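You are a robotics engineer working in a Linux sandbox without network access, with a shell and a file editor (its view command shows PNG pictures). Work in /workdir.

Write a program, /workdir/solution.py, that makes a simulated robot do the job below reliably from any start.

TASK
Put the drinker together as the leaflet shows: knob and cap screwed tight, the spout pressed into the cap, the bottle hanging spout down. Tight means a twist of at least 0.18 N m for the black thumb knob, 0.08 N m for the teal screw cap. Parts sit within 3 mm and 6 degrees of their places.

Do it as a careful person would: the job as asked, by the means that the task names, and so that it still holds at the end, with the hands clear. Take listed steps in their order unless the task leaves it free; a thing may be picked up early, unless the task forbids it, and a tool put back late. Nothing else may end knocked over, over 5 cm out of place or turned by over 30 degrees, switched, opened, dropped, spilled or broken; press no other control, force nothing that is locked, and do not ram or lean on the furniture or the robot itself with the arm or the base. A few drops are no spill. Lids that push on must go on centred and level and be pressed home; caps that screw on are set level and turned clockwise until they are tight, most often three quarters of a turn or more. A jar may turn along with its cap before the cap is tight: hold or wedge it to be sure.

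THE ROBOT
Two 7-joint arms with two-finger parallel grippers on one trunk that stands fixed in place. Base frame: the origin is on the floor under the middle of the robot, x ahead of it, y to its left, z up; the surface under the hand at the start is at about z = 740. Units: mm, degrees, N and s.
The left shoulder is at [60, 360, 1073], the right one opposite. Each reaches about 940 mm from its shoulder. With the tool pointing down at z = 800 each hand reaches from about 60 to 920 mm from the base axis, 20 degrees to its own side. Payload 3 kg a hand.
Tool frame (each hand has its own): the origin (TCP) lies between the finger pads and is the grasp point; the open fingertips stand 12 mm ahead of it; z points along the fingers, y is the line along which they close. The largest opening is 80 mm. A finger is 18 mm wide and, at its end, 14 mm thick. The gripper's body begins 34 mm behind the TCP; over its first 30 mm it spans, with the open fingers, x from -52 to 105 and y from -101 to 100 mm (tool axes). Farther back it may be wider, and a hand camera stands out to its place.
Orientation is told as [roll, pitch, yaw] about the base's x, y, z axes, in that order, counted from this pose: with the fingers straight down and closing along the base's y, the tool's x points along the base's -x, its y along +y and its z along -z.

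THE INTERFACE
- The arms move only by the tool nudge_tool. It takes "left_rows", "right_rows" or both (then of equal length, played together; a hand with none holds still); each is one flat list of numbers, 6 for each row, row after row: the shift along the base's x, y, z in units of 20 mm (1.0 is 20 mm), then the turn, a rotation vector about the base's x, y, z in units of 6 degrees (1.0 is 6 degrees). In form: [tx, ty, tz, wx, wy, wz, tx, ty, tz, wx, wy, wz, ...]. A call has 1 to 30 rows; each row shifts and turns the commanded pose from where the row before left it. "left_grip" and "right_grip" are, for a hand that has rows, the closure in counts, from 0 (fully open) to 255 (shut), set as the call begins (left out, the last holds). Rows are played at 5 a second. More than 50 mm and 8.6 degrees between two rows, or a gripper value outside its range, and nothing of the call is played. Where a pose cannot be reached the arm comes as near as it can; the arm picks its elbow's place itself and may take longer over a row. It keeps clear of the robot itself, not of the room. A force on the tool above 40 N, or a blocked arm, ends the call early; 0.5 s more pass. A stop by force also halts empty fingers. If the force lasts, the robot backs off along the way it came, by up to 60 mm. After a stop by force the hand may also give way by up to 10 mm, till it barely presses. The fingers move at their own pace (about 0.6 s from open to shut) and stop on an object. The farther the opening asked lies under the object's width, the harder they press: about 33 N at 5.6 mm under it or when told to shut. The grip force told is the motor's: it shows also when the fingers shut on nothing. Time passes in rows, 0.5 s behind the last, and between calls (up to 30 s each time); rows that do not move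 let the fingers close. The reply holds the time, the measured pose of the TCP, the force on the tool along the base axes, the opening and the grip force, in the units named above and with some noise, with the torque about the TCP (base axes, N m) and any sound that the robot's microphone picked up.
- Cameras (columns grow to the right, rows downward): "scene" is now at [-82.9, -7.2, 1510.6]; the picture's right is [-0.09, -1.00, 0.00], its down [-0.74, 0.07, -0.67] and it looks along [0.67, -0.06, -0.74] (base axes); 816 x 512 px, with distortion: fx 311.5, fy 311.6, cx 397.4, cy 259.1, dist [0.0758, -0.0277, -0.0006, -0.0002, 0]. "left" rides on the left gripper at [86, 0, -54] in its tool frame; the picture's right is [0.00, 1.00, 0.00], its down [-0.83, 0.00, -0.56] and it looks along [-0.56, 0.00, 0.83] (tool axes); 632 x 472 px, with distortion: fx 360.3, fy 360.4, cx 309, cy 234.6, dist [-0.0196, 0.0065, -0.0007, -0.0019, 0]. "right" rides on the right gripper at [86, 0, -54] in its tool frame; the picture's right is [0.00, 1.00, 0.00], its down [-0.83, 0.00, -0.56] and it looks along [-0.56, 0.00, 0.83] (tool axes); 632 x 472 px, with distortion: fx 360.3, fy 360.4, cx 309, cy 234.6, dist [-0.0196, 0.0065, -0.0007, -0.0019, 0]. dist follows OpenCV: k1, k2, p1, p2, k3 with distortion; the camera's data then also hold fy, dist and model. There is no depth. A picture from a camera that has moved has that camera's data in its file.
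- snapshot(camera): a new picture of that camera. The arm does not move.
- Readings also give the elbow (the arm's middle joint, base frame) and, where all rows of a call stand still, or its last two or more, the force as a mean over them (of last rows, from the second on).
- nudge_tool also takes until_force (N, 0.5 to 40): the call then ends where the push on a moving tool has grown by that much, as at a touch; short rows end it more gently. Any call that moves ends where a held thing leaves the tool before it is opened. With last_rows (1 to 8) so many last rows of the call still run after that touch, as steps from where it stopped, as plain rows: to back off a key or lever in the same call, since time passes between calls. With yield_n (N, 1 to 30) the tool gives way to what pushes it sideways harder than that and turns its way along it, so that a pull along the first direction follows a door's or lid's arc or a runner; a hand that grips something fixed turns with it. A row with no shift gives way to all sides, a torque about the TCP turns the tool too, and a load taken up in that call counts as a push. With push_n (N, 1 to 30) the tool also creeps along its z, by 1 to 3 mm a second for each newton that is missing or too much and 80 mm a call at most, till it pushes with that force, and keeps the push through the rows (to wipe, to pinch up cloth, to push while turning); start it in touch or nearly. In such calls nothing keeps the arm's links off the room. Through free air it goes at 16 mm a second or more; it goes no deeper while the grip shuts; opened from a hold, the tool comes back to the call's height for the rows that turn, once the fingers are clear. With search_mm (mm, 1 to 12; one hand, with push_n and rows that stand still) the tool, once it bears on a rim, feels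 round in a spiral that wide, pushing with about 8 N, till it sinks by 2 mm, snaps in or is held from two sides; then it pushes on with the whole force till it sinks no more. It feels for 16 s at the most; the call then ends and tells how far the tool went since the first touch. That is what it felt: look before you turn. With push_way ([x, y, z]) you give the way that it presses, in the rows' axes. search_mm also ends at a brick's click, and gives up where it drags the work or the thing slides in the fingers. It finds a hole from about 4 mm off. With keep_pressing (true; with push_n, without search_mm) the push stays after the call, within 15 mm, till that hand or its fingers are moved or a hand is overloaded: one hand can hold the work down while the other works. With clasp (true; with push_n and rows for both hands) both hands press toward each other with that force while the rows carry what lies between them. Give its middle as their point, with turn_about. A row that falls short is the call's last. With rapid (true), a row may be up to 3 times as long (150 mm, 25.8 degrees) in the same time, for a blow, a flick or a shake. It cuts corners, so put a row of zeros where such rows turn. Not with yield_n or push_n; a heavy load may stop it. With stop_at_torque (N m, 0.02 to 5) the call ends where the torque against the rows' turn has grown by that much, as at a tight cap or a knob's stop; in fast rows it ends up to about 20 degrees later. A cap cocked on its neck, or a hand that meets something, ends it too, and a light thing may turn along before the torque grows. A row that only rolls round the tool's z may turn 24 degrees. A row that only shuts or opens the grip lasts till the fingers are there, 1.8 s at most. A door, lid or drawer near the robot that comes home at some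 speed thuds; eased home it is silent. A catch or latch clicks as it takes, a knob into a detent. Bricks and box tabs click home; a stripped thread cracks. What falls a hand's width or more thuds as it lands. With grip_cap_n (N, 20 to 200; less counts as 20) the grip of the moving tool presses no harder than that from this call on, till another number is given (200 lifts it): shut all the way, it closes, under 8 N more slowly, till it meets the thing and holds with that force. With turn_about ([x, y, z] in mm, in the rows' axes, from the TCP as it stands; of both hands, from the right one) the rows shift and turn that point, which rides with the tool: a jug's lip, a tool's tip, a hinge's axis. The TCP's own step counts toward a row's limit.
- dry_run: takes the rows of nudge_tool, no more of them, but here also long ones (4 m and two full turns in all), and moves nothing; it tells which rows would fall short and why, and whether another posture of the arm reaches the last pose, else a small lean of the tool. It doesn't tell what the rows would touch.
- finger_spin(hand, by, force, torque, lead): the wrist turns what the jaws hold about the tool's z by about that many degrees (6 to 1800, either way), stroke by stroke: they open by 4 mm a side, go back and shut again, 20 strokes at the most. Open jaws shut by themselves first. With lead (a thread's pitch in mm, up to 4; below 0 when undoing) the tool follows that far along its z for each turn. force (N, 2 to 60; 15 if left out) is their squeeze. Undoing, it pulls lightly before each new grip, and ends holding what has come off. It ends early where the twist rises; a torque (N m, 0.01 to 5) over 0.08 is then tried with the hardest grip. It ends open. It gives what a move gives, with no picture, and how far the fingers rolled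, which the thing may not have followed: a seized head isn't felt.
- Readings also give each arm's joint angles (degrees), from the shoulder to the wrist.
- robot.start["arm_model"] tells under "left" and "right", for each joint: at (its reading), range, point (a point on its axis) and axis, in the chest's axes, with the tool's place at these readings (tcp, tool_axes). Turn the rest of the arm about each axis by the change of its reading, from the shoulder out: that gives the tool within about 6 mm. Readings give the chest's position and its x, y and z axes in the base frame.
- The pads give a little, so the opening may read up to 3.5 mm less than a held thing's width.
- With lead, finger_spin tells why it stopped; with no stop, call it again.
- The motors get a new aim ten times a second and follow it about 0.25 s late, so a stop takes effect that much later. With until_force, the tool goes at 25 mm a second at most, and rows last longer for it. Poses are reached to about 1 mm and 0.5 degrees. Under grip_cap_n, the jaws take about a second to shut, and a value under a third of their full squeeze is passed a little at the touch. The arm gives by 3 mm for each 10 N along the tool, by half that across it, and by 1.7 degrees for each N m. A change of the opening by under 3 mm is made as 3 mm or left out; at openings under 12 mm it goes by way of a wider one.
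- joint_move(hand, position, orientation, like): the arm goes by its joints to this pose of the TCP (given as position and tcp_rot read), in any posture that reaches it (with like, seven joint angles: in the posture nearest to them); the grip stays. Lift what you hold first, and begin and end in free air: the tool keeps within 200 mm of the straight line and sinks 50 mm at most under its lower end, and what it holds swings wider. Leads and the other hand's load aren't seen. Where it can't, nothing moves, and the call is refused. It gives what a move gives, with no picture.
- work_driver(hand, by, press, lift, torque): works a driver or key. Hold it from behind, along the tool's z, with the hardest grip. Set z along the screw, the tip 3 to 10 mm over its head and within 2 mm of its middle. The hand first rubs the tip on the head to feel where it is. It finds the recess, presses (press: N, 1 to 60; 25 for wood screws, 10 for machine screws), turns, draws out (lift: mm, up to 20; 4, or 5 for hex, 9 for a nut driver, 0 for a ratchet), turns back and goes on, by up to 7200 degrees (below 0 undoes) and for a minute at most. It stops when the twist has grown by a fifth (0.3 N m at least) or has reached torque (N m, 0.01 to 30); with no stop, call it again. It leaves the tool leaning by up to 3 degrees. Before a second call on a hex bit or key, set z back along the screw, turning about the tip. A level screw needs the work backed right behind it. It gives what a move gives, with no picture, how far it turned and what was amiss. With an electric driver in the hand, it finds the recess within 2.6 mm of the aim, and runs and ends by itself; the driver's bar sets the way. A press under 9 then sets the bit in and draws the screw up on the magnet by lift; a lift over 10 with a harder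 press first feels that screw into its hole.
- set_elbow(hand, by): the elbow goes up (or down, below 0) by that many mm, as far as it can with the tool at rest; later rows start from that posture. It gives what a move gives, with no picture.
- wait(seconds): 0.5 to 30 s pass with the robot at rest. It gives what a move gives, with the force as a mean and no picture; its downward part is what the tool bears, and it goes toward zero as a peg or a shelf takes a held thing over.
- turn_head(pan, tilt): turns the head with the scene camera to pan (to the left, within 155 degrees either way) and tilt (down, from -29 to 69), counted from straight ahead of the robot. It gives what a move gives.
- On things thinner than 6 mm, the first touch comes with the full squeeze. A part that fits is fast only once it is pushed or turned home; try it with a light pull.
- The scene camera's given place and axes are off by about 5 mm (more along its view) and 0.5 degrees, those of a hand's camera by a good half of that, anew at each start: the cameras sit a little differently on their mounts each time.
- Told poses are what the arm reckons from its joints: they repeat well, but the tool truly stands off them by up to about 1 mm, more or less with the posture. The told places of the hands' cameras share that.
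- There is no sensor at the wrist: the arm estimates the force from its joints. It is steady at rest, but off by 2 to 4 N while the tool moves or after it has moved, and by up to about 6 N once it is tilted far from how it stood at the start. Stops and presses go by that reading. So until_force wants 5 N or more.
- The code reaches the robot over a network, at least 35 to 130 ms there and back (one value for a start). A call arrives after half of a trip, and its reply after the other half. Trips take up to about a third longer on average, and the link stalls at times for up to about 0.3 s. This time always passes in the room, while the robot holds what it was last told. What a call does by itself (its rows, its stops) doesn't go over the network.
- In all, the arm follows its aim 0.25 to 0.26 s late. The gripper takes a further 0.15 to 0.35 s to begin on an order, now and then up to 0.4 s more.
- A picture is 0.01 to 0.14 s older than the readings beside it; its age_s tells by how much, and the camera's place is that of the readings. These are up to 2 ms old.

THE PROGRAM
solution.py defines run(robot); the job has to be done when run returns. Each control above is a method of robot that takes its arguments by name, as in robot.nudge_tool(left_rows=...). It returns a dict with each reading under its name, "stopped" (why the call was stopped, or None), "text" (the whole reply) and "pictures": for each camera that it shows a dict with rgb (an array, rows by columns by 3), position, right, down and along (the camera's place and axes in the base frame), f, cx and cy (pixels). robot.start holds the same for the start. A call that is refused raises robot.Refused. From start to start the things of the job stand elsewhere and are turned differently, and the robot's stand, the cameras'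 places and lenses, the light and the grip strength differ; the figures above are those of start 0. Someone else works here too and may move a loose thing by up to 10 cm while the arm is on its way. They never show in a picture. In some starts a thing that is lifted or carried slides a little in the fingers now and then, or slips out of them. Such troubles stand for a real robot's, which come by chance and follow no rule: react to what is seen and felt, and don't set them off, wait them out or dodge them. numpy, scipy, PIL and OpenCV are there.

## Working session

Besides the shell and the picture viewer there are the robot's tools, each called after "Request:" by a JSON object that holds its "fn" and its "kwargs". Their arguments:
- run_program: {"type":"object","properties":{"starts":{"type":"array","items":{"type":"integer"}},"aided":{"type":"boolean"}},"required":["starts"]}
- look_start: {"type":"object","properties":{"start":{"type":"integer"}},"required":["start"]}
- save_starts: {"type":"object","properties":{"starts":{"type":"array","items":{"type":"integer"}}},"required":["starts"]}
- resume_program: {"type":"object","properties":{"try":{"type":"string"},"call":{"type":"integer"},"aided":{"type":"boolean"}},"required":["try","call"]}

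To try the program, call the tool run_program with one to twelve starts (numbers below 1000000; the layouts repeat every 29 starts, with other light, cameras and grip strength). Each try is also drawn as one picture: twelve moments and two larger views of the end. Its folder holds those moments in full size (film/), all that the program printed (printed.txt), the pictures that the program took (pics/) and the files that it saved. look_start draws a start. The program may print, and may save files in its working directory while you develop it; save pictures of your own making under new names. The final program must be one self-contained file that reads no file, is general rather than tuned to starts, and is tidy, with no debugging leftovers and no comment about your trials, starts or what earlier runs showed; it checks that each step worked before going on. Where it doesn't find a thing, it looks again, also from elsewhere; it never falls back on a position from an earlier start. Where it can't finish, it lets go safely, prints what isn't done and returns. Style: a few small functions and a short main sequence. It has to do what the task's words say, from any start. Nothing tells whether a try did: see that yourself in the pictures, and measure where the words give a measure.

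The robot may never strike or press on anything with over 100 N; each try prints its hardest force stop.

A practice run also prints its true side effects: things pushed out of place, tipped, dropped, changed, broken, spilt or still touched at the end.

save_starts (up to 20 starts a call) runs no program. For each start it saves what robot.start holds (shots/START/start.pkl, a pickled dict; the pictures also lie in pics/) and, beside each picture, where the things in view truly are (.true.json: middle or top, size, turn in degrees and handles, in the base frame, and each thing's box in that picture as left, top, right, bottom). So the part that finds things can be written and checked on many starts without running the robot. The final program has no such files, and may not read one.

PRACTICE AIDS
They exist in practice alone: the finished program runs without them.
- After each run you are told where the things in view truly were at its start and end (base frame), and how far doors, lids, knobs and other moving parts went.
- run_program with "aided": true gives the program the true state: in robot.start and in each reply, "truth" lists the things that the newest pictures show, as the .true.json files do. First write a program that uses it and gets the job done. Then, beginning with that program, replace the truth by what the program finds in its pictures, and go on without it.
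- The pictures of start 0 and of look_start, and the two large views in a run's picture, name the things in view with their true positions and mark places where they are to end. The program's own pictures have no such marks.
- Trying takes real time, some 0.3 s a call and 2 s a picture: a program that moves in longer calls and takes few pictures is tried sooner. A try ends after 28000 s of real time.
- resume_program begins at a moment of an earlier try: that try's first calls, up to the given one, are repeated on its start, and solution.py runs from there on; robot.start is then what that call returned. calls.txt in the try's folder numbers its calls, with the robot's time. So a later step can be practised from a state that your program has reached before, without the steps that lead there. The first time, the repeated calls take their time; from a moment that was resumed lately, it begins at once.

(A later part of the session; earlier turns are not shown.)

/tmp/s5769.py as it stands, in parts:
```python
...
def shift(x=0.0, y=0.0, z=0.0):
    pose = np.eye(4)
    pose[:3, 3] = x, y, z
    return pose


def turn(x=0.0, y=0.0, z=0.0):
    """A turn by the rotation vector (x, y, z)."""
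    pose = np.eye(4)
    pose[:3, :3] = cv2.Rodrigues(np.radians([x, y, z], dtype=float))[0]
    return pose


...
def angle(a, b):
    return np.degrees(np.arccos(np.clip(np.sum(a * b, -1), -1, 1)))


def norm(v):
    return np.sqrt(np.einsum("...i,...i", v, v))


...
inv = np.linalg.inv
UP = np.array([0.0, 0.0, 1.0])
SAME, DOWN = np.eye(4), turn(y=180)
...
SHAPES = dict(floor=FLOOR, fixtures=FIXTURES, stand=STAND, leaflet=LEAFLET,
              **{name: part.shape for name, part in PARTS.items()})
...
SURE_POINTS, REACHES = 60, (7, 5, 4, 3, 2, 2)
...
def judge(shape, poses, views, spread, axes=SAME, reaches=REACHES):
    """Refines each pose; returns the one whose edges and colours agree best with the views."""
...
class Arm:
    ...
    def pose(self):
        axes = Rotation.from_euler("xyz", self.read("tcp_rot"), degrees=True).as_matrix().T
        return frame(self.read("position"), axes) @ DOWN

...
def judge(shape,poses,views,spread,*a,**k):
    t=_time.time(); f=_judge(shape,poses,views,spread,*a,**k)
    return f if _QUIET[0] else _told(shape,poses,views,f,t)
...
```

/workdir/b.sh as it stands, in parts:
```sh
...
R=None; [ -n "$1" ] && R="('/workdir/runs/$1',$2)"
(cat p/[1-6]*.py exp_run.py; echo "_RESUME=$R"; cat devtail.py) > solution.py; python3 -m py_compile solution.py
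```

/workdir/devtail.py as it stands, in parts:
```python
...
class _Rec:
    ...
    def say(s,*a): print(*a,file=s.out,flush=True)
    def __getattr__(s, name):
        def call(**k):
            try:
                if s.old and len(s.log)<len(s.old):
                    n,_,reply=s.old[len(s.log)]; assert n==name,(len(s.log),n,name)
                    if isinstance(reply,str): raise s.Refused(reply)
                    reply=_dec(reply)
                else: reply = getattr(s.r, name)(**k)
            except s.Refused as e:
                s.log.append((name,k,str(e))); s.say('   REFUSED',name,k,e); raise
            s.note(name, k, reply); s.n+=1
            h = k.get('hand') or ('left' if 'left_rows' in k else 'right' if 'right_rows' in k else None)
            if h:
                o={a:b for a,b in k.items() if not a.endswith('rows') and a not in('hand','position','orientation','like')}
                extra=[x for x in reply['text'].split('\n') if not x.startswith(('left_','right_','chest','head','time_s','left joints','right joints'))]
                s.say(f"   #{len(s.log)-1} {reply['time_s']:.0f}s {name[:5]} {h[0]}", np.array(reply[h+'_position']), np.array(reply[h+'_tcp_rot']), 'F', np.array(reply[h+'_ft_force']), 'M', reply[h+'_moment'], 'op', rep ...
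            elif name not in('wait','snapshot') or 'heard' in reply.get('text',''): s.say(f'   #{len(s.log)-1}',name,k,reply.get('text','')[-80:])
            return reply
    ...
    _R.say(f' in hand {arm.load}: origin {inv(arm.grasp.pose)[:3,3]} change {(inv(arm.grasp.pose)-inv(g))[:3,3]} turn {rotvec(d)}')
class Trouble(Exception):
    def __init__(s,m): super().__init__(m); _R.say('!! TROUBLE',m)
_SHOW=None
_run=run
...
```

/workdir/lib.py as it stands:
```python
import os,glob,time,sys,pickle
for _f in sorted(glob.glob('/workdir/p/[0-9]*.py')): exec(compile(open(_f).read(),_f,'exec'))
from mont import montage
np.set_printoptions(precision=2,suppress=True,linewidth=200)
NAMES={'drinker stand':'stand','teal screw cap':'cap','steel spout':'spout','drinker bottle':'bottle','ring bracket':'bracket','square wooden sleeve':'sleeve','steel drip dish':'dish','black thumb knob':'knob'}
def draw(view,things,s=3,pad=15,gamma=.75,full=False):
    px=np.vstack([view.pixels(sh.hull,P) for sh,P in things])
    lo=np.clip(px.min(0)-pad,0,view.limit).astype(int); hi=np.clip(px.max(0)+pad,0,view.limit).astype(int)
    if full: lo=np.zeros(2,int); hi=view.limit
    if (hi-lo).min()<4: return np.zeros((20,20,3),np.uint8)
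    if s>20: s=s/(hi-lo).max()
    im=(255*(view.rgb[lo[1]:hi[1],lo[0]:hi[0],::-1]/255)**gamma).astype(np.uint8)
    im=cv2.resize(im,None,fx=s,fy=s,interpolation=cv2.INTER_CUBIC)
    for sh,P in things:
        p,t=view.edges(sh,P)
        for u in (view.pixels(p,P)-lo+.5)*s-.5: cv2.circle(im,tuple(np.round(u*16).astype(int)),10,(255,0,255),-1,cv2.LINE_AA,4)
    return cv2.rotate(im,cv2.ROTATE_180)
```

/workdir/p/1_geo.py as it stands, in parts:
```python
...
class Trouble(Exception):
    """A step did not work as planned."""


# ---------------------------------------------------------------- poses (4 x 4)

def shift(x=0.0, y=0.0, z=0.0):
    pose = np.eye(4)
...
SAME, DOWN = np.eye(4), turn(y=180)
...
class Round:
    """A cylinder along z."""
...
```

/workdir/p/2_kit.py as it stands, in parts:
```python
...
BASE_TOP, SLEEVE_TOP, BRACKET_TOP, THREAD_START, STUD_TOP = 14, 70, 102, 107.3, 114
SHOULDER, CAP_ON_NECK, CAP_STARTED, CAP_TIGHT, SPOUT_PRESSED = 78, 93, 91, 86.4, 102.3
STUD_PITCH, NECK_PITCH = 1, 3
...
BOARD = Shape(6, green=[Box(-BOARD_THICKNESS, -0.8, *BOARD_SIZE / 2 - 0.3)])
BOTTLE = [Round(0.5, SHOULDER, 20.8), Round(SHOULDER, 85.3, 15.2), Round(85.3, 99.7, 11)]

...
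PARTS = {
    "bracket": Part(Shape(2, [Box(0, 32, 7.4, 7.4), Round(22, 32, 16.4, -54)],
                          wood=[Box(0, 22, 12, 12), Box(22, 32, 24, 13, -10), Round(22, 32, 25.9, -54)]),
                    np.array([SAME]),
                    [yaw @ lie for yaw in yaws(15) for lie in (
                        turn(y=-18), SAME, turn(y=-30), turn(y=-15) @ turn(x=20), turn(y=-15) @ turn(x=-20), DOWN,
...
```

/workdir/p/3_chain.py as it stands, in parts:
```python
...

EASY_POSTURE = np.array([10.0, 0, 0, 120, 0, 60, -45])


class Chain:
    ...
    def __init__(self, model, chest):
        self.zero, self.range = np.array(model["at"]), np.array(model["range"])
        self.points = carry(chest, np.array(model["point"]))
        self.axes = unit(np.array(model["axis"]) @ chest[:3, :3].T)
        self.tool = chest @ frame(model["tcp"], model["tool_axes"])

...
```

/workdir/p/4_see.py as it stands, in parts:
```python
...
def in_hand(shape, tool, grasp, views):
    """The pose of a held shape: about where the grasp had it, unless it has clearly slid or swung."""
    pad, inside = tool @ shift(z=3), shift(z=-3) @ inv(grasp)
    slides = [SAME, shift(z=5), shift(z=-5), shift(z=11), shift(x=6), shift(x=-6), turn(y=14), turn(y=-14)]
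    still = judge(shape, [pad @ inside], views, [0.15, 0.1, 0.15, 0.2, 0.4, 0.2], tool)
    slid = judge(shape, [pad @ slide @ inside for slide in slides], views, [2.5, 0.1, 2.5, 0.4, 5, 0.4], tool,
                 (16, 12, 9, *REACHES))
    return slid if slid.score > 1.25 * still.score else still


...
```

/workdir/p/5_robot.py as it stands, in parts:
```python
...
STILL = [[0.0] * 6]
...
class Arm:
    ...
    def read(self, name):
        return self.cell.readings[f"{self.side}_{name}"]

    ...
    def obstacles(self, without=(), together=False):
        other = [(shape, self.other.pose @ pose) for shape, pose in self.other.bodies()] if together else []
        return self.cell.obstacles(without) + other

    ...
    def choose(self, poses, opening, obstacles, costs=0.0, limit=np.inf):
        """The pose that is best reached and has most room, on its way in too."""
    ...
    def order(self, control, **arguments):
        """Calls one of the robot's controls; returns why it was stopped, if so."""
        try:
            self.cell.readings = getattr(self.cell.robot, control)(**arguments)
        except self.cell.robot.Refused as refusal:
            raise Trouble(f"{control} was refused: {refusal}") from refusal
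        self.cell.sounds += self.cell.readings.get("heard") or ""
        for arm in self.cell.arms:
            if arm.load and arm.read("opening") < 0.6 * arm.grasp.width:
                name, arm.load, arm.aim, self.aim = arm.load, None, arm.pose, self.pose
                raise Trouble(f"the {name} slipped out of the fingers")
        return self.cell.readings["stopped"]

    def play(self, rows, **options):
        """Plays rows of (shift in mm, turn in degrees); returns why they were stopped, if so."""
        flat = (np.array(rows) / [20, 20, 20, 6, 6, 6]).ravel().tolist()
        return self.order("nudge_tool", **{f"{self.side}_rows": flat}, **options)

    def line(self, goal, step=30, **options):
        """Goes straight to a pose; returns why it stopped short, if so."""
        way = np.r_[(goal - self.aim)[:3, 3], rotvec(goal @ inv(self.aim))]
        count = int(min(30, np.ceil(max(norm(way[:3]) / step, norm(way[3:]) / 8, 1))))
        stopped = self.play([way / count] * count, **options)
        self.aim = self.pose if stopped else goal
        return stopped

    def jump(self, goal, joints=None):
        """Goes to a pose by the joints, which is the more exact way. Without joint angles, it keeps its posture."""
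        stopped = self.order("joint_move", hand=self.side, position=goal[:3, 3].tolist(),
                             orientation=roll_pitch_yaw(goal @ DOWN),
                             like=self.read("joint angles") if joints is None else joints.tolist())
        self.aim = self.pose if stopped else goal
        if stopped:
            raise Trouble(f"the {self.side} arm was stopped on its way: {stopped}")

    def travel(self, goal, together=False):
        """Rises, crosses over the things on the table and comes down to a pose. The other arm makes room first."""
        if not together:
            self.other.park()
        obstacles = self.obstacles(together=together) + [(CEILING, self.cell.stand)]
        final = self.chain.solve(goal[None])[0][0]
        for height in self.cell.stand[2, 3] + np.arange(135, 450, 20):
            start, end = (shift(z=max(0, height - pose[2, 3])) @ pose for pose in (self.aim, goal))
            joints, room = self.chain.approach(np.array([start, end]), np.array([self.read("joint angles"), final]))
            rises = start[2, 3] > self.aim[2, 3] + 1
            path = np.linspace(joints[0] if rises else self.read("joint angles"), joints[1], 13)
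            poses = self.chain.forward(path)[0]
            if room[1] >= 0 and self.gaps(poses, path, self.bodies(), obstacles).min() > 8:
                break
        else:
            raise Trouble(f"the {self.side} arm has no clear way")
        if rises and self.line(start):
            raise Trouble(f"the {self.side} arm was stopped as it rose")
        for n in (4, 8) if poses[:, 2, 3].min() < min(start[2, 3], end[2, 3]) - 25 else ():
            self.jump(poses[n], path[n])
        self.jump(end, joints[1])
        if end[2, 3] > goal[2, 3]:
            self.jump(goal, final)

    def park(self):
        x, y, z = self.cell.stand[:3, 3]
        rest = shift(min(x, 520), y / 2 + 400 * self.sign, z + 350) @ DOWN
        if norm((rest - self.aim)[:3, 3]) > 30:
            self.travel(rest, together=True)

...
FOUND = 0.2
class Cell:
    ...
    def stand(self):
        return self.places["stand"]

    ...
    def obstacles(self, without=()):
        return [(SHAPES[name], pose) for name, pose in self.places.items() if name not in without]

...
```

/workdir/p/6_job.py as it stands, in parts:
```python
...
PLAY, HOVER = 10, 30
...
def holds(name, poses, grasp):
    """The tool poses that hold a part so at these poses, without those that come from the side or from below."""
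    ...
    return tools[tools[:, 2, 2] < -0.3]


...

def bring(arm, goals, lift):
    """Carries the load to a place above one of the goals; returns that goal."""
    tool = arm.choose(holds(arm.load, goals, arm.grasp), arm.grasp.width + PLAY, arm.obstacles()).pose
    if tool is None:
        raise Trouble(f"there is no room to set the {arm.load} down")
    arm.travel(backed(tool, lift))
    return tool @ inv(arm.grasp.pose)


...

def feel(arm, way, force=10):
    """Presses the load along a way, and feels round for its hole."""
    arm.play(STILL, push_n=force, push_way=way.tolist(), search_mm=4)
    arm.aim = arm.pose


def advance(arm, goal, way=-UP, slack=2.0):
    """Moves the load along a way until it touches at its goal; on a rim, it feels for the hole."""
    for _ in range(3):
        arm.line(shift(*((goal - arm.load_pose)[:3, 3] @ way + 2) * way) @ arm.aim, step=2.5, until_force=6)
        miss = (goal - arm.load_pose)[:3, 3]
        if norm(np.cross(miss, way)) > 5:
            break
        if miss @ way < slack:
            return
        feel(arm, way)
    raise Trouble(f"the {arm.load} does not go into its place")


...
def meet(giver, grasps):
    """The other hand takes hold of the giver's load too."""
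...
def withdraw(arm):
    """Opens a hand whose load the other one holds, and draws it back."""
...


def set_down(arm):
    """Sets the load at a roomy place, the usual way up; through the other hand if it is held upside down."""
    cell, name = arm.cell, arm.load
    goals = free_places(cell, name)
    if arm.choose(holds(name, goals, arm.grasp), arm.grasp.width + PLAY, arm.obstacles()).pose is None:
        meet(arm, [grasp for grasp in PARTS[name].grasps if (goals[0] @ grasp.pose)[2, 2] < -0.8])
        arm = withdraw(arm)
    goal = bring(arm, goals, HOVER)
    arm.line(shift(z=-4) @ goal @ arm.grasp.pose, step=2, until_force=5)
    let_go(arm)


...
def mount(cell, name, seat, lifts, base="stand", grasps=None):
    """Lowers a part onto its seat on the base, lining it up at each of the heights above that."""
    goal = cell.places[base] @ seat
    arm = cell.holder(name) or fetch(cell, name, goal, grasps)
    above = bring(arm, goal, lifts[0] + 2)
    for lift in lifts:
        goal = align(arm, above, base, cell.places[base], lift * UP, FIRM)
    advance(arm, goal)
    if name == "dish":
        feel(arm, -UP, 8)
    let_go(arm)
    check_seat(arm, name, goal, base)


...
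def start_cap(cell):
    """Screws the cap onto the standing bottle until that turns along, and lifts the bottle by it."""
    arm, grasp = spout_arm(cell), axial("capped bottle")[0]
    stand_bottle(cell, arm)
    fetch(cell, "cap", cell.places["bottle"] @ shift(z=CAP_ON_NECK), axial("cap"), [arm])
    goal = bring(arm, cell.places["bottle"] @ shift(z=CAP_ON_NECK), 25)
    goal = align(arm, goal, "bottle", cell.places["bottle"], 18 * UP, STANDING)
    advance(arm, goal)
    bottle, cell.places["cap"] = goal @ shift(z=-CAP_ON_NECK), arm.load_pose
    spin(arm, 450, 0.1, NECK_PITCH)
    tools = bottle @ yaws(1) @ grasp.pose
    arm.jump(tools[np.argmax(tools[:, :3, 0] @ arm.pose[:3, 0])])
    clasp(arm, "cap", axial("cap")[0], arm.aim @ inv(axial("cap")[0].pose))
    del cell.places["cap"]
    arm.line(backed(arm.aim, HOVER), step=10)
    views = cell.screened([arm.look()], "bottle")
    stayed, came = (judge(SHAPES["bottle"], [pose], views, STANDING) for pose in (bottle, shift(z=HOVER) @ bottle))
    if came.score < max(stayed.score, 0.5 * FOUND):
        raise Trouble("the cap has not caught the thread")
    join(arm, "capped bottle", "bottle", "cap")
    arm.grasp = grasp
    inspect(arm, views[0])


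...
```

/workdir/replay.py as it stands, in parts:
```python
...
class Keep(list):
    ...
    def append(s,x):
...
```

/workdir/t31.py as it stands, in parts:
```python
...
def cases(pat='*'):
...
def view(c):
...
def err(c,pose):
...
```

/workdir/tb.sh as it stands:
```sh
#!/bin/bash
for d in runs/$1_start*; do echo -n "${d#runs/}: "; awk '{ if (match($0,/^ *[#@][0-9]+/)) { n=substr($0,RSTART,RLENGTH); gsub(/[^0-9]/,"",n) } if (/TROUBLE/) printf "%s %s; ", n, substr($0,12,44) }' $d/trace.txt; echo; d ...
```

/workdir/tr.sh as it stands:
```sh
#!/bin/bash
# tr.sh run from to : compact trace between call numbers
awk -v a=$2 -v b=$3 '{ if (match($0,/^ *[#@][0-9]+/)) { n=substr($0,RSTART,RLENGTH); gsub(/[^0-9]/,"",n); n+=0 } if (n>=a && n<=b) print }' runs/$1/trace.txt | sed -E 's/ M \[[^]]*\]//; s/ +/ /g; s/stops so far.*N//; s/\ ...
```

```bash
cd /workdir && cat > t32.py <<'E'
from t31 import *
slides = [SAME, shift(z=5), shift(z=-5), shift(z=11), shift(x=6), shift(x=-6), turn(y=14), turn(y=-14)]
def variant(shape,tool,grasp,views,k):
    pad, inside = tool @ shift(z=3), shift(z=-3) @ inv(grasp)
    still = judge(shape, [pad @ inside], views, [0.15, 0.1, 0.15, 0.2, 0.4, 0.2], tool)
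    if k==0: sl,sp=slides,[2.5,0.1,2.5,0.4,5,0.4]
    if k==1: sl,sp=slides+[turn(y=6),turn(y=-6)],[2.5,0.3,2.5,1.5,5,0.4]
    if k==2: sl,sp=slides+[turn(y=6),turn(y=-6)],[2.5,0.6,2.5,2,5,0.4]
    slid = judge(shape, [pad @ s @ inside for s in sl], views, sp, tool, (16, 12, 9, *REACHES))
    return (slid,1) if slid.score > 1.25 * still.score else (still,0)
E={}
half=int(sys.argv[1])
for i,c in enumerate(cases()):
    if i%2!=half: continue
    v=[view(c)]; out=[]
    for k in range(3):
        f,s=variant(SHAPES[c['name']],c['tool'],c['grasp'],v,k); e=err(c,f.pose)
        if c['name']=='whole bottle' or c['name']=='shut bottle' : pass
        out.append((f.score,s,norm(e),angle(f.pose[:3,2],UP)-c['truth']['tilt']))
    if max(o[2] for o in out)>1.7 or any(o[1] for o in out): print(c['run'],c['call'],c['name'][:6],*['| %.2f s%d e%.1f t%.0f'%o for o in out])
E
export OMP_NUM_THREADS=1 OPENBLAS_NUM_THREADS=1; (timeout 500 python3 t32.py 0 > /tmp/o0 & timeout 500 python3 t32.py 1 > /tmp/o1; wait); sort /tmp/o0 /tmp/o1
```

```text
022_start0 91 capped | 0.30 s0 e2.0 t-1 | 0.45 s1 e0.8 t0 | 0.46 s1 e0.8 t0
022_start0 95 capped | 0.33 s0 e1.9 t-0 | 0.33 s0 e1.9 t-0 | 0.33 s0 e1.9 t-0
022_start28 132 spout | 0.36 s1 e1.5 t0 | 0.38 s1 e1.7 t4 | 0.38 s1 e2.0 t5
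022_start28 91 capped | 0.41 s1 e0.9 t-1 | 0.49 s1 e1.0 t-0 | 0.49 s1 e1.0 t-0
022_start32 138 shut b | 0.63 s1 e1.4 t-0 | 0.63 s1 e1.4 t-0 | 0.63 s1 e1.4 t-0
022_start32 91 capped | 0.47 s1 e1.1 t0 | 0.48 s1 e1.0 t0 | 0.48 s1 e1.0 t0
024_start0 447 capped | 0.25 s0 e1.7 t-2 | 0.47 s1 e1.1 t-0 | 0.48 s1 e1.2 t-0
024_start0 451 capped | 0.26 s0 e2.6 t1 | 0.44 s1 e1.1 t-0 | 0.46 s1 e1.0 t-0
024_start0 486 spout | 0.29 s0 e0.8 t-3 | 0.37 s1 e1.5 t0 | 0.38 s1 e1.5 t0
024_start0 495 spout | 0.40 s1 e1.7 t1 | 0.40 s1 e1.7 t1 | 0.40 s1 e1.7 t1
024_start28 274 capped | 0.29 s1 e8.4 t9 | 0.44 s1 e0.5 t0 | 0.47 s1 e0.3 t0
024_start28 281 capped | 0.28 s0 e8.8 t-11 | 0.41 s1 e1.3 t-0 | 0.44 s1 e1.0 t-0
024_start28 366 spout | 0.37 s1 e1.2 t1 | 0.37 s1 e1.2 t1 | 0.37 s1 e1.1 t1
024_start36 106 dish | 0.21 s1 e0.8 t-3 | 0.25 s1 e1.1 t-2 | 0.25 s1 e1.1 t-1
024_start36 150 dish | 0.24 s1 e1.2 t1 | 0.26 s1 e1.0 t2 | 0.27 s1 e1.0 t2
024_start36 390 capped | 0.23 s0 e1.8 t-2 | 0.37 s1 e0.6 t-0 | 0.38 s1 e0.6 t-0
024_start36 397 capped | 0.26 s0 e2.4 t1 | 0.39 s1 e1.2 t0 | 0.40 s1 e0.9 t0
024_start36 437 shut b | 0.59 s1 e0.8 t0 | 0.60 s1 e0.7 t0 | 0.60 s1 e0.8 t0
024_start36 464 spout | 0.35 s1 e1.4 t1 | 0.34 s1 e1.4 t1 | 0.34 s1 e1.4 t1
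024_start36 473 spout | 0.41 s1 e2.3 t0 | 0.41 s1 e2.4 t0 | 0.41 s1 e2.3 t0
024_start36 508 whole  | 0.57 s1 e1.0 t0 | 0.57 s1 e1.0 t0 | 0.57 s1 e1.0 t0
024_start41 188 bracke | 0.70 s0 e2.2 t0 | 0.70 s0 e2.2 t0 | 0.70 s0 e2.2 t0
024_start41 398 capped | 0.32 s1 e1.4 t-0 | 0.45 s1 e0.7 t0 | 0.45 s1 e0.7 t0
024_start41 445 shut b | 0.52 s0 e1.7 t-0 | 0.52 s0 e1.7 t-0 | 0.52 s0 e1.7 t-0
024_start41 463 whole  | 0.44 s0 e2.0 t-0 | 0.44 s0 e2.0 t-0 | 0.44 s0 e2.0 t-0
024_start41 466 whole  | 0.45 s0 e2.6 t-0 | 0.45 s0 e2.6 t-0 | 0.45 s0 e2.6 t-0
024_start41 76 dish | 0.22 s0 e1.7 t0 | 0.22 s0 e1.7 t0 | 0.22 s0 e1.7 t0
```

```bash
cd /workdir && python3 - <<'E'
def sub(f,*pairs):
    s=open(f).read()
    for a,b in pairs:
        assert s.count(a)==1,(f,a,s.count(a))
        s=s.replace(a,b)
    open(f,'w').write(s)
open('ed.py','w').write('''def sub(f,*pairs):
    s=open(f).read()
    for a,b in pairs:
        assert s.count(a)==1,(f,a,s.count(a))
        s=s.replace(a,b)
    open(f,'w').write(s)
''')
sub('p/4_see.py',
('''shift(x=6), shift(x=-6), turn(y=14), turn(y=-14)]
''','''shift(x=6), shift(x=-6)]
    slides += [turn(y=swing) for swing in (6, -6, 14, -14)]
'''),("[2.5, 0.1, 2.5, 0.4, 5, 0.4]","[2.5, 0.6, 2.5, 2, 5, 0.4]"))
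sub('p/2_kit.py',("SHOULDER, CAP_ON_NECK, CAP_STARTED, CAP_TIGHT, SPOUT_PRESSED = 78,","SHOULDER, CAP_ON_NECK, CAP_STARTED, CAP_TIGHT, SPOUT_PRESSED = 80,"),
("BOTTLE = [Round(0.5, SHOULDER, 20.8), Round(SHOULDER, 85.3, 15.2)","BOTTLE = [Round(0.5, 78, 20.8), Round(78, 85.3, 15.2)"))
sub('p/3_chain.py',('''np.array(model["range"])
''','''np.array(model["range"])
        self.range[5, 0] = LEAST_WRIST_BEND
'''),("0, 60, -45])\n","0, 60, -45])\nLEAST_WRIST_BEND = 8\n"))
sub('p/5_robot.py',('''        for n in (4, 8) if poses[:, 2, 3].min() < min(start[2, 3], end[2, 3]) - 25 else ():
            self.jump(poses[n], path[n])
        self.jump(end, joints[1])
        if end[2, 3] > goal[2, 3]:
''','''        sags = poses[:, 2, 3].min() < min(start[2, 3], end[2, 3]) - 25
        self.follow(np.vstack([poses[:-1], end[None]]), path, 4 if sags else 12)
        if end[2, 3] > goal[2, 3]:
'''),('''    def travel(self''','''    def follow(self, poses, path, stride):
        """Goes along poses by their joint angles, or by rows where the robot finds no way for the joints."""
        for n in range(stride, len(poses), stride):
            try:
                self.jump(poses[n], path[n])
            except Refusal:
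                for pose in poses[n - stride + 1:n + 1]:
                    if self.line(pose) or norm((self.pose - pose)[:3, 3]) > 10:
                        raise Trouble(f"the {self.side} arm cannot follow its way") from None
                self.jump(poses[n])

    def travel(self'''),('raise Trouble(f"{control} was refused','raise Refusal(f"{control} was refused'),
('''        x, y, z = self.cell.stand[:3, 3]
        rest = shift(min(x, 520), y / 2 + 400 * self.sign, z + 350) @ DOWN
''','''        """Waits at its own side: high up, or with a load low over the middle of the table."""
        x, y, z = self.cell.stand[:3, 3]
        x, z = (x, z + 215) if self.load else (min(x, 520), z + 350)
        rest = shift(x, y / 2 + 400 * self.sign, z) @ DOWN
'''),('''was stopped on its way: {stopped}")''','''was stopped on its way")'''),("        stopped = self.order(\"joint_move\"","        stopped = self.order(\"joint_move\""))
sub('p/1_geo.py',('''    """A step did not work as planned."""
''','''    """A step did not work as planned."""


class Refusal(Trouble):
    """The robot would not do what it was told."""
'''))
sub('p/6_job.py',('''    if name == "dish":
        feel(arm, -UP, 8)
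''',''),
('''def feel(arm, way, force=10):
    """Presses the load along a way, and feels round for its hole."""
    arm.play(STILL, push_n=force, push_way=way.tolist(), search_mm=4)
    arm.aim = arm.pose


''',''),
('''        feel(arm, way)
''','''        arm.play(STILL, push_n=10, push_way=way.tolist(), search_mm=4)
        arm.aim = arm.pose
'''),
('''    if came.score < max(stayed.score, 0.5 * FOUND):''','''    if stayed.score > max(came.score, FOUND):'''),
('''def bring(arm, goals, lift):
    """Carries the load to a place above one of the goals; returns that goal."""
    tool = arm.choose(holds(arm.load, goals, arm.grasp), arm.grasp.width + PLAY, arm.obstacles()).pose
''','''def setting(arm, name, goals, grasp):
    """The best tool pose to set a part at one of the goals with this grasp, or None."""
    return arm.choose(holds(name, goals, grasp), grasp.width + PLAY, arm.obstacles()).pose


def bring(arm, goals, lift):
    """Carries the load to a place above one of the goals; returns that goal."""
    tool = setting(arm, arm.load, goals, arm.grasp)
'''),
('''    if arm.choose(holds(name, goals, arm.grasp), arm.grasp.width + PLAY, arm.obstacles()).pose is None:
        meet(arm, [grasp for grasp in PARTS[name].grasps if (goals[0] @ grasp.pose)[2, 2] < -0.8])
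        arm = withdraw(arm)
    goal = bring(arm, goals, HOVER)
    arm.line(shift(z=-4) @ goal @ arm.grasp.pose, step=2, until_force=5)
''','''    if setting(arm, name, goals, arm.grasp) is None:
        meet(arm, [grasp for grasp in PARTS[name].grasps
                   if (goals[0] @ grasp.pose)[2, 2] < -0.8 and setting(arm.other, name, goals, grasp) is not None])
        arm = withdraw(arm)
    tool = shift(z=-4) @ bring(arm, goals, 100) @ arm.grasp.pose
    for _ in range(3):
        if not arm.line(tool, step=3, until_force=6) or arm.pose[2, 3] < tool[2, 3] + 8:
            break
'''))
s=open('devtail.py').read()
s=s.replace('''class Trouble(Exception):
    def __init__(s,m): super().__init__(m); _R.say('!! TROUBLE',m)
''','''def _tinit(s,m): Exception.__init__(s,m); _R.say('!! TROUBLE',m)
Trouble.__init__=_tinit
''')
s=s.replace("if not x.startswith(('left_',","if not x.startswith(('stops so far','left_',")
open('devtail.py','w').write(s)
E
./b.sh; rm -rf runs/00[2-9]_*/film runs/01*_*/film
```

```text
(no output)
```

Request:
{"fn": "run_program", "kwargs": {"starts": [97,108,93,100,106,112,107,92,91,88,89,111], "aided": true}}

```text
start 97: the program ran to its end; ended at 1140 s after 548 calls; force stops 0; side effects: none; picture: runs/025_start97/film.png
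truly, at the start (base frame, mm): steel drip dish middle [497.0, 190.0, 764.0], turned 45.0 degrees; square wooden sleeve middle [735.0, 271.0, 752.0], turned 88.0 degrees; ring bracket middle [383.0, 187.0, 766.0], turned 176.0 degrees; drinker bottle middle [540.0, -165.0, 807.0], turned -61.0 degrees; black thumb knob middle [656.0, 87.0, 765.0], turned -88.0 degrees; teal screw cap middle [623.0, -264.0, 769.0], turned -27.0 degrees; steel spout middle [662.0, 36.0, 765.0], turned 170.0 degrees; drinker stand middle [523.0, 10.0, 814.0], turned -90.0 degrees; drinker kit board middle [523.0, 10.0, 759.0], turned -90.0 degrees; drinker leaflet middle [834.0, -4.0, 873.0], turned -93.0 degrees
truly, at the end (base frame, mm): steel drip dish middle [508.0, 12.0, 778.0], turned -31.0 degrees; ring bracket middle [528.0, 10.0, 843.0], turned -91.0 degrees; drinker bottle middle [507.0, 11.0, 889.0], turned 77.0 degrees; teal screw cap middle [507.0, 11.0, 840.0], turned 138.0 degrees; steel spout middle [507.0, 11.0, 815.0], turned -73.0 degrees
Trouble: the other hand cannot take the sleeve
Trouble: the knob is no longer where it was
Trouble: the knob slipped out of the fingers
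The drinker is put together.
real 1631s cpu 118s

start 108: the program ran to its end; ended at 917 s after 367 calls; force stops 0; side effects: none; picture: runs/025_start108/film.png
truly, at the start (base frame, mm): steel drip dish middle [726.0, 96.0, 764.0], turned 94.0 degrees; square wooden sleeve middle [644.0, 191.0, 785.0], turned 71.0 degrees; ring bracket middle [562.0, 237.0, 773.0], turned -174.0 degrees; drinker bottle middle [702.0, -198.0, 807.0], turned -94.0 degrees; black thumb knob middle [817.0, 272.0, 748.0], turned 109.0 degrees; teal screw cap middle [508.0, -196.0, 769.0], turned 120.0 degrees; steel spout middle [621.0, -200.0, 765.0], turned 73.0 degrees; drinker stand middle [623.0, 10.0, 814.0], turned -90.0 degrees; drinker kit board middle [623.0, 10.0, 759.0], turned -90.0 degrees; drinker leaflet middle [910.0, -40.0, 873.0], turned -93.0 degrees
truly, at the end (base frame, mm): steel drip dish middle [607.0, 10.0, 778.0], turned -27.0 degrees; square wooden sleeve middle [661.0, 9.0, 799.0], turned 179.0 degrees; ring bracket middle [628.0, 10.0, 842.0], turned -91.0 degrees; drinker bottle middle [702.0, -198.0, 807.0], turned -94.0 degrees; black thumb knob middle [661.0, 10.0, 868.0], turned -26.0 degrees; teal screw cap middle [508.0, -196.0, 769.0], turned 120.0 degrees; steel spout middle [622.0, -201.0, 765.0], turned -14.0 degrees
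Trouble: the knob does not sit well
Trouble: the knob does not sit well
Trouble: the knob does not sit well
Trouble: the knob does not sit well
Trouble: the knob does not sit well
Trouble: the knob does not sit well
Not done: screw the knob tight, screw the cap tight, press the spout into the cap, hang the bottle
real 1128s cpu 78s

start 93: the program ran to its end; ended at 949 s after 458 calls; force stops 1, the hardest at 40 N; side effects: none; picture: runs/025_start93/film.png
truly, at the start (base frame, mm): steel drip dish middle [464.0, 64.0, 764.0], turned 28.0 degrees; square wooden sleeve middle [354.0, 24.0, 785.0], turned 140.0 degrees; ring bracket middle [632.0, 216.0, 760.0], turned 100.0 degrees; drinker bottle middle [404.0, -403.0, 807.0], turned -97.0 degrees; black thumb knob middle [431.0, 132.0, 765.0], turned -131.0 degrees; teal screw cap middle [355.0, -254.0, 769.0], turned 161.0 degrees; steel spout middle [594.0, -93.0, 765.0], turned 71.0 degrees; drinker stand middle [473.0, -90.0, 814.0], turned -90.0 degrees; drinker leaflet middle [755.0, -59.0, 873.0], turned -86.0 degrees; drinker kit board middle [473.0, -90.0, 759.0], turned -90.0 degrees
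truly, at the end (base frame, mm): steel drip dish middle [457.0, -89.0, 778.0], turned -18.0 degrees; square wooden sleeve middle [511.0, -91.0, 799.0], turned 89.0 degrees; ring bracket middle [478.0, -90.0, 843.0], turned -91.0 degrees; drinker bottle middle [404.0, -403.0, 807.0], turned -97.0 degrees; black thumb knob middle [511.0, -91.0, 867.0], turned -152.0 degrees; teal screw cap middle [355.0, -254.0, 769.0], turned 161.0 degrees; steel spout middle [594.0, -93.0, 765.0], turned 71.0 degrees
Trouble: the dish does not go into its place
Trouble: joint_move was refused: it found no way there; nothing moved
Trouble: joint_move was refused: it found no way there; nothing moved
Trouble: the right arm has no clear way
Trouble: the right arm has no clear way
Trouble: joint_move was refused: it found no way there; nothing moved
Trouble: the right arm has no clear way
Not done: screw the cap tight, press the spout into the cap, hang the bottle
real 1181s cpu 112s

start 100: the program ran to its end; ended at 977 s after 448 calls; force stops 0; side effects: none; picture: runs/025_start100/film.png
truly, at the start (base frame, mm): steel drip dish middle [511.0, -6.0, 764.0], turned -171.0 degrees; square wooden sleeve middle [538.0, 214.0, 785.0], turned -132.0 degrees; ring bracket middle [803.0, 235.0, 758.0], turned 97.0 degrees; drinker bottle middle [749.0, -49.0, 807.0], turned 101.0 degrees; black thumb knob middle [488.0, 65.0, 765.0], turned -121.0 degrees; teal screw cap middle [671.0, -246.0, 769.0], turned 93.0 degrees; steel spout middle [495.0, -95.0, 765.0], turned -61.0 degrees; drinker stand middle [623.0, -40.0, 814.0], turned -90.0 degrees; drinker kit board middle [623.0, -40.0, 759.0], turned -90.0 degrees
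truly, at the end (base frame, mm): steel drip dish middle [607.0, -40.0, 778.0], turned -142.0 degrees; square wooden sleeve middle [661.0, -41.0, 799.0], turned 180.0 degrees; ring bracket middle [629.0, -40.0, 843.0], turned -91.0 degrees; drinker bottle middle [608.0, -40.0, 889.0], turned 77.0 degrees; black thumb knob middle [661.0, -41.0, 867.0], turned -173.0 degrees; steel spout middle [608.0, -40.0, 815.0], turned 55.0 degrees
Trouble: the whole bottle does not sit well
The drinker is put together.
real 1352s cpu 104s

start 106: the program ran to its end; ended at 561 s after 339 calls; force stops 0; side effects: none; picture: runs/025_start106/film.png
truly, at the start (base frame, mm): steel drip dish middle [440.0, 107.0, 764.0], turned -64.0 degrees; square wooden sleeve middle [510.0, 223.0, 785.0], turned 91.0 degrees; ring bracket middle [394.0, -77.0, 754.0], turned 90.0 degrees; drinker bottle middle [499.0, -334.0, 807.0], turned -14.0 degrees; black thumb knob middle [557.0, 296.0, 765.0], turned -145.0 degrees; teal screw cap middle [646.0, 57.0, 769.0], turned -127.0 degrees; steel spout middle [583.0, -197.0, 765.0], turned 32.0 degrees; drinker stand middle [523.0, -40.0, 814.0], turned -90.0 degrees; drinker kit board middle [523.0, -40.0, 759.0], turned -90.0 degrees; drinker leaflet middle [818.0, -67.0, 873.0], turned -95.0 degrees
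truly, at the end (base frame, mm): steel drip dish middle [507.0, -40.0, 778.0], turned -123.0 degrees; square wooden sleeve middle [561.0, -40.0, 799.0], turned 90.0 degrees; ring bracket middle [528.0, -40.0, 842.0], turned -90.0 degrees; drinker bottle middle [499.0, -334.0, 807.0], turned -14.0 degrees; black thumb knob middle [557.0, 296.0, 765.0], turned -145.0 degrees; teal screw cap middle [646.0, 57.0, 769.0], turned -127.0 degrees; steel spout middle [582.0, -195.0, 765.0], turned 114.0 degrees
Trouble: the left arm has no clear way
Trouble: the left arm has no clear way
Trouble: the left arm has no clear way
Trouble: the left arm has no clear way
Trouble: the left arm has no clear way
Trouble: the left arm has no clear way
Not done: screw the knob tight, screw the cap tight, press the spout into the cap, hang the bottle
real 720s cpu 90s

start 112: the program ran to its end; ended at 922 s after 503 calls; force stops 0; side effects: drinker bottle is still touched; picture: runs/025_start112/film.png
truly, at the start (base frame, mm): steel drip dish middle [588.0, 74.0, 764.0], turned -156.0 degrees; square wooden sleeve middle [464.0, 219.0, 785.0], turned -131.0 degrees; ring bracket middle [319.0, 174.0, 760.0], turned -59.0 degrees; drinker bottle middle [325.0, -13.0, 807.0], turned 147.0 degrees; black thumb knob middle [418.0, 295.0, 765.0], turned 83.0 degrees; teal screw cap middle [355.0, -146.0, 769.0], turned -134.0 degrees; steel spout middle [504.0, -112.0, 765.0], turned 67.0 degrees; drinker leaflet middle [762.0, 99.0, 873.0], turned -91.0 degrees; drinker stand middle [473.0, 10.0, 814.0], turned -90.0 degrees; drinker kit board middle [473.0, 10.0, 759.0], turned -90.0 degrees
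truly, at the end (base frame, mm): steel drip dish middle [457.0, 11.0, 778.0], turned 98.0 degrees; square wooden sleeve middle [511.0, 9.0, 799.0], turned -91.0 degrees; ring bracket middle [478.0, 10.0, 843.0], turned -91.0 degrees; black thumb knob middle [511.0, 9.0, 867.0], turned 163.0 degrees; steel spout middle [504.0, -112.0, 765.0], turned 67.0 degrees
Trouble: the fingers did not close on the cap as they should
Trouble: the bottle was not found
Trouble: the bottle was not found
Trouble: the bottle was not found
Trouble: the bottle was not found
Trouble: the bottle was not found
Not done: screw the cap tight, press the spout into the cap, hang the bottle
real 1322s cpu 102s

start 107: the program ran to its end; ended at 607 s after 337 calls; force stops 0; side effects: none; picture: runs/025_start107/film.png
truly, at the start (base frame, mm): steel drip dish middle [516.0, 236.0, 764.0], turned 99.0 degrees; square wooden sleeve middle [501.0, 93.0, 785.0], turned 42.0 degrees; ring bracket middle [657.0, 386.0, 769.0], turned -68.0 degrees; drinker bottle middle [681.0, -204.0, 807.0], turned 65.0 degrees; black thumb knob middle [541.0, 402.0, 765.0], turned -128.0 degrees; teal screw cap middle [578.0, -205.0, 769.0], turned -139.0 degrees; steel spout middle [568.0, 8.0, 765.0], turned -59.0 degrees; drinker stand middle [623.0, 110.0, 814.0], turned -90.0 degrees; drinker kit board middle [623.0, 110.0, 759.0], turned -90.0 degrees
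truly, at the end (base frame, mm): steel drip dish middle [607.0, 110.0, 778.0], turned 24.0 degrees; square wooden sleeve middle [661.0, 110.0, 799.0], turned 90.0 degrees; ring bracket middle [628.0, 110.0, 843.0], turned -90.0 degrees; drinker bottle middle [681.0, -204.0, 807.0], turned 65.0 degrees; black thumb knob middle [541.0, 402.0, 765.0], turned -128.0 degrees; teal screw cap middle [578.0, -205.0, 769.0], turned -139.0 degrees; steel spout middle [570.0, 9.0, 765.0], turned 29.0 degrees
Trouble: the left arm has no clear way
Trouble: the left arm has no clear way
Trouble: the left arm has no clear way
Trouble: the left arm has no clear way
Trouble: the left arm has no clear way
Trouble: the left arm has no clear way
Not done: screw the knob tight, screw the cap tight, press the spout into the cap, hang the bottle
real 717s cpu 85s

start 92: the program ran to its end; ended at 1232 s after 592 calls; force stops 0; side effects: none; picture: runs/025_start92/film.png
truly, at the start (base frame, mm): steel drip dish middle [793.0, -63.0, 764.0], turned -93.0 degrees; square wooden sleeve middle [619.0, 160.0, 785.0], turned -8.0 degrees; ring bracket middle [741.0, 226.0, 766.0], turned -15.0 degrees; drinker bottle middle [666.0, -107.0, 807.0], turned 140.0 degrees; black thumb knob middle [576.0, -29.0, 765.0], turned -98.0 degrees; teal screw cap middle [703.0, 137.0, 769.0], turned -33.0 degrees; steel spout middle [565.0, -105.0, 765.0], turned 19.0 degrees; drinker stand middle [673.0, 10.0, 814.0], turned -90.0 degrees; drinker kit board middle [673.0, 10.0, 759.0], turned -90.0 degrees; drinker leaflet middle [961.0, -33.0, 873.0], turned -94.0 degrees
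truly, at the end (base frame, mm): steel drip dish middle [657.0, 11.0, 778.0], turned -146.0 degrees; square wooden sleeve middle [711.0, 9.0, 799.0], turned 179.0 degrees; ring bracket middle [678.0, 10.0, 843.0], turned -91.0 degrees; drinker bottle middle [658.0, 10.0, 889.0], turned 8.0 degrees; black thumb knob middle [711.0, 9.0, 867.0], turned -112.0 degrees; steel spout middle [658.0, 10.0, 815.0], turned 54.0 degrees
Trouble: the spout slipped out of the fingers
Trouble: the spout slipped out of the fingers
Trouble: the spout does not snap in
Trouble: the spout slipped out of the fingers
Trouble: the spout is no longer where it was
The drinker is put together.
real 1774s cpu 131s

start 91: the program ran to its end; ended at 934 s after 408 calls; force stops 0; side effects: none; picture: runs/025_start91/film.png
truly, at the start (base frame, mm): steel drip dish middle [436.0, -135.0, 764.0], turned 174.0 degrees; square wooden sleeve middle [692.0, -24.0, 785.0], turned 116.0 degrees; ring bracket middle [528.0, 216.0, 773.0], turned -107.0 degrees; drinker bottle middle [553.0, 121.0, 807.0], turned -25.0 degrees; black thumb knob middle [690.0, 102.0, 765.0], turned 34.0 degrees; teal screw cap middle [504.0, -256.0, 769.0], turned 175.0 degrees; steel spout middle [548.0, -124.0, 765.0], turned 127.0 degrees; drinker stand middle [573.0, -40.0, 814.0], turned -90.0 degrees; drinker kit board middle [573.0, -40.0, 759.0], turned -90.0 degrees
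truly, at the end (base frame, mm): steel drip dish middle [557.0, -40.0, 778.0], turned -112.0 degrees; square wooden sleeve middle [611.0, -40.0, 799.0], turned -91.0 degrees; ring bracket middle [578.0, -40.0, 843.0], turned -91.0 degrees; drinker bottle middle [557.0, -39.0, 889.0], turned -144.0 degrees; black thumb knob middle [611.0, -40.0, 867.0], turned 9.0 degrees; steel spout middle [557.0, -39.0, 815.0], turned -109.0 degrees
Trouble: there is no way to take the spout
The drinker is put together.
real 1389s cpu 107s

start 88: the program ran to its end; ended at 949 s after 422 calls; force stops 0; side effects: none; picture: runs/025_start88/film.png
truly, at the start (base frame, mm): steel drip dish middle [434.0, 132.0, 764.0], turned 58.0 degrees; square wooden sleeve middle [404.0, -116.0, 785.0], turned -90.0 degrees; ring bracket middle [592.0, 300.0, 766.0], turned -96.0 degrees; drinker bottle middle [461.0, -187.0, 807.0], turned -41.0 degrees; black thumb knob middle [619.0, -47.0, 765.0], turned -31.0 degrees; teal screw cap middle [388.0, 47.0, 769.0], turned 22.0 degrees; steel spout middle [657.0, -209.0, 765.0], turned 23.0 degrees; drinker stand middle [523.0, -40.0, 814.0], turned -90.0 degrees; drinker leaflet middle [832.0, -20.0, 873.0], turned -96.0 degrees; drinker kit board middle [523.0, -40.0, 759.0], turned -90.0 degrees
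truly, at the end (base frame, mm): steel drip dish middle [507.0, -40.0, 778.0], turned -19.0 degrees; square wooden sleeve middle [561.0, -40.0, 799.0], turned -91.0 degrees; ring bracket middle [528.0, -40.0, 843.0], turned -91.0 degrees; drinker bottle middle [507.0, -40.0, 889.0], turned -41.0 degrees; black thumb knob middle [561.0, -41.0, 867.0], turned 50.0 degrees; steel spout middle [507.0, -40.0, 815.0], turned 71.0 degrees
The drinker is put together.
real 1240s cpu 105s

start 89: the program ran to its end; ended at 439 s after 233 calls; force stops 0; side effects: none; picture: runs/025_start89/film.png
truly, at the start (base frame, mm): steel drip dish middle [454.0, 42.0, 764.0], turned -76.0 degrees; square wooden sleeve middle [619.0, -171.0, 785.0], turned -112.0 degrees; ring bracket middle [478.0, 249.0, 766.0], turned -64.0 degrees; drinker bottle middle [465.0, -106.0, 807.0], turned -60.0 degrees; black thumb knob middle [707.0, 212.0, 765.0], turned 126.0 degrees; teal screw cap middle [669.0, -11.0, 769.0], turned -162.0 degrees; steel spout middle [445.0, -19.0, 765.0], turned 105.0 degrees; drinker stand middle [573.0, 10.0, 814.0], turned -90.0 degrees; drinker kit board middle [573.0, 10.0, 759.0], turned -90.0 degrees; drinker leaflet middle [861.0, 27.0, 873.0], turned -96.0 degrees
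truly, at the end (base frame, mm): steel drip dish middle [557.0, 12.0, 778.0], turned -137.0 degrees; square wooden sleeve middle [619.0, -171.0, 785.0], turned -112.0 degrees; ring bracket middle [478.0, 249.0, 766.0], turned -64.0 degrees; drinker bottle middle [465.0, -106.0, 807.0], turned -60.0 degrees; black thumb knob middle [707.0, 212.0, 765.0], turned 126.0 degrees; teal screw cap middle [669.0, -11.0, 769.0], turned -162.0 degrees; steel spout middle [447.0, -18.0, 766.0], turned 15.0 degrees
Trouble: the dish does not sit well
Trouble: the fingers did not close on the dish as they should
Trouble: the fingers did not close on the dish as they should
Trouble: the fingers did not close on the dish as they should
Trouble: the fingers did not close on the dish as they should
Trouble: the fingers did not close on the dish as they should
Not done: set the dish into its ring, slide the sleeve over the post, set the bracket on the post, screw the knob tight, screw the cap tight, press the spout into the cap, hang the bottle
real 614s cpu 108s

start 111: the program ran to its end; ended at 971 s after 409 calls; force stops 0; side effects: none; picture: runs/025_start111/film.png
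truly, at the start (base frame, mm): steel drip dish middle [463.0, -63.0, 764.0], turned 46.0 degrees; square wooden sleeve middle [466.0, 20.0, 785.0], turned 20.0 degrees; ring bracket middle [586.0, 82.0, 771.0], turned 158.0 degrees; drinker bottle middle [455.0, -197.0, 807.0], turned -68.0 degrees; black thumb knob middle [455.0, 180.0, 765.0], turned -74.0 degrees; teal screw cap middle [461.0, 111.0, 769.0], turned -80.0 degrees; steel spout middle [603.0, -379.0, 765.0], turned -95.0 degrees; drinker stand middle [573.0, -40.0, 814.0], turned -90.0 degrees; drinker kit board middle [573.0, -40.0, 759.0], turned -90.0 degrees
truly, at the end (base frame, mm): steel drip dish middle [558.0, -40.0, 778.0], turned 139.0 degrees; square wooden sleeve middle [611.0, -41.0, 799.0], turned -1.0 degrees; ring bracket middle [578.0, -40.0, 843.0], turned -91.0 degrees; drinker bottle middle [557.0, -40.0, 889.0], turned 21.0 degrees; black thumb knob middle [611.0, -41.0, 867.0], turned -128.0 degrees; steel spout middle [557.0, -40.0, 815.0], turned 28.0 degrees
Trouble: the cap is no longer where it was
The drinker is put together.
real 1287s cpu 99s
```

```bash
cd /workdir && ./tb.sh 025 | cut -c1-250 | grep -v "start88\|start111"; ./tr.sh 025_start89 56 98 190 | grep -v "judge \(bracket\|sleeve\|bottle\|knob\|cap\|spout\)"
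```

```text
025_start100: 398 the whole bottle does not sit well; 
025_start106: 191 the left arm has no clear way; 220 the left arm has no clear way; 249 the left arm has no clear way; 278 the left arm has no clear way; 307 the left arm has no clear way; 336 the left arm has no clear way; 
025_start107: 189 the left arm has no clear way; 218 the left arm has no clear way; 247 the left arm has no clear way; 276 the left arm has no clear way; 305 the left arm has no clear way; 334 the left arm has no clear way; 
025_start108: 206 the knob does not sit well; 240 the knob does not sit well; 271 the knob does not sit well; 302 the knob does not sit well; 333 the knob does not sit well; 364 the knob does not sit well; 
025_start112: 285 the fingers did not close on the cap as they; 335 the bottle was not found; 376 the bottle was not found; 417 the bottle was not found; 458 the bottle was not found; 499 the bottle was not found; 
025_start89: 105 the dish does not sit well; 129 the fingers did not close on the dish as the; 154 the fingers did not close on the dish as the; 179 the fingers did not close on the dish as the; 204 the fingers did not close on the dish as the; 229 t
025_start91: 308 there is no way to take the spout; 
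025_start92: 392 the spout slipped out of the fingers; 422 the spout slipped out of the fingers; 463 the spout does not snap in; 501 the spout slipped out of the fingers; 519 the spout is no longer where it was; 
025_start93: 71 the dish does not go into its place; 291 joint_move was refused: it found no way ther; 328 joint_move was refused: it found no way ther; 361 the right arm has no clear way; 390 the right arm has no clear way; 423 joint_move was refuse
025_start97: 120 the other hand cannot take the sleeve; 121 joint_move was refused: it found no way ther; 258 the knob is no longer where it was; 299 the knob slipped out of the fingers; 
 #56 joint r [540.9 -49.8 1143.9] [-0.1 22.1 0. ] F [0. -1. 0.3] op 70.4 
 @58 judge dish n10 v2 score 0.19 err [-24.5 283.3 0.1] tilt 0/0 at [454. 42. 764.]
 #59 joint r [520.1 -394.9 1107. ] [0.1 0. -0.1] F [-0.2 0.4 -0.3] op 70.4 
 #60 joint l [433.3 322.7 911.7] [0.1 20. -30.1] F [-0.1 1.3 0.8] op 70.6 
 #63 joint l [489.7 360. 893.8] [0.1 -9.9 -150. ] F [-0.3 0.3 0.3] op 70.6 
 @65 judge dish n1 v2 score 0.10 err [-25.7 283.6 0.3] tilt 0/0 at [454. 42. 764.]
 #66 joint l [661.4 310.2 1143.9] [-0.2 22.2 0. ] F [-0.3 1.1 -1.2] op 70.6 
 #69 joint r [660.9 -289.5 1143.7] [-0.2 21.8 -0.2] F [0. -1.1 -0.6] op 70.4 
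 @71 judge dish n8 v2 score 0.43 err [-0.1 0.3 0.2] tilt 0/0 at [454. 42. 764.]
 #72 joint r [519.5 -395.3 1107. ] [0. 0.1 0. ] F [-1. -0.5 -1.4] op 70.4 
 #73 joint l [453.9 76.3 908. ] [0.2 5.2 -90.1] F [1.3 0.7 -0.6] op 70.6 
 #76 joint l [424.4 25.9 907.5] [0.1 5. 30.1] F [1.7 0.7 -0.4] op 70.6 
 @78 judge dish n5 v2 score 0.46 err [-0.3 0.1 0.4] tilt 0/0 at [454. 42. 764.]
 plan dish left cost 13.1 w39 at [0.8 0. 15.9] dir [-0.3 0. -1. ]
 #79 nudge l [424.4 25.9 907.6] [0.1 5. 30.1] F [1.8 0.5 -0.5] op 49.4 {'left_grip': 98} 
 #80 joint l [454. 41.1 892.3] [0.2 15.1 -74.9] F [-0.1 0.7 -0.1] op 49.4 
 #81 joint l [454.3 41.6 803.4] [0.2 15.2 -74.7] F [-0.5 0.9 0.8] op 49.4 
 @83 judge dish n1 v1 score 0.37 err [-0.4 -0. 0.6] tilt 0/0 at [454. 42. 764.]
 #84 joint l [453.6 41.4 795.5] [0.2 14.6 -74.8] F [-1. 0.5 0.3] op 49.4 
 #85 nudge l [453.5 41.5 773.6] [0.1 14.6 -74.8] F [-0.9 0.6 1.3] op 49.4 {'until_force': 8} 
 #86 nudge l [453.7 41.6 773.6] [0.2 14.5 -74.8] F [0. 0.4 0.9] op 38.2 {'left_grip': 255} 
 #87 nudge l [453.8 41.3 803. ] [0.1 14.5 -74.8] F [-0.4 1. -0.7] op 38.2 
 @89 judge dish n0 v1 score 0.31 err [0.1 -1.4 -0.2] tilt 2/1 at [454. 42. 791.]
 in hand dish: origin [-5.7 0.2 18.3] change [-1.9 0.2 2.7] turn [-0.7 -1. -0. ]
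 #90 nudge l [453.5 41.5 912. ] [0.1 14.6 -74.8] F [0.3 1.2 -1.3] op 38.2 
 #91 joint l [557.9 10.7 911.6] [-0.6 16. -134.8] F [0.2 0.8 0.4] op 38.2 
 #92 joint l [557.7 11. 811.7] [-0.6 16.2 -135.1] F [0.1 0.1 0.2] op 38.2 
 @94 judge dish n0 v1 score 0.28 err [-0.8 -1.3 -0.6] tilt 0/1 at [558. 12. 800.]
 in hand dish: origin [-5.7 0.2 18.2] change [-0. -0. -0.] turn [-0.1 0. -0. ]
 @94 judge stand n1 v1 score 0.45 err [-0.4 -0.1 1. ] tilt 0/0 at [573. 10. 814.]
 #95 joint l [556.5 10.2 809.6] [-0.6 16.2 -135.1] F [0.9 0.5 0.3] op 38.2 
 #96 nudge l [556.5 10.4 789.6] [-0.7 16.2 -135.1] F [1.5 1.2 0.4] op 38.2 {'until_force': 6} 
 #97 nudge l [556.5 10.4 789.6] [-0.7 16.2 -135.1] F [1.4 1.1 -0.7] op 49.1 {'left_grip': 98} 
 #98 nudge l [556.7 10.4 819.2] [-0.7 16.2 -135.1] F [-0.2 -0.2 -0.4] op 49.1 
```

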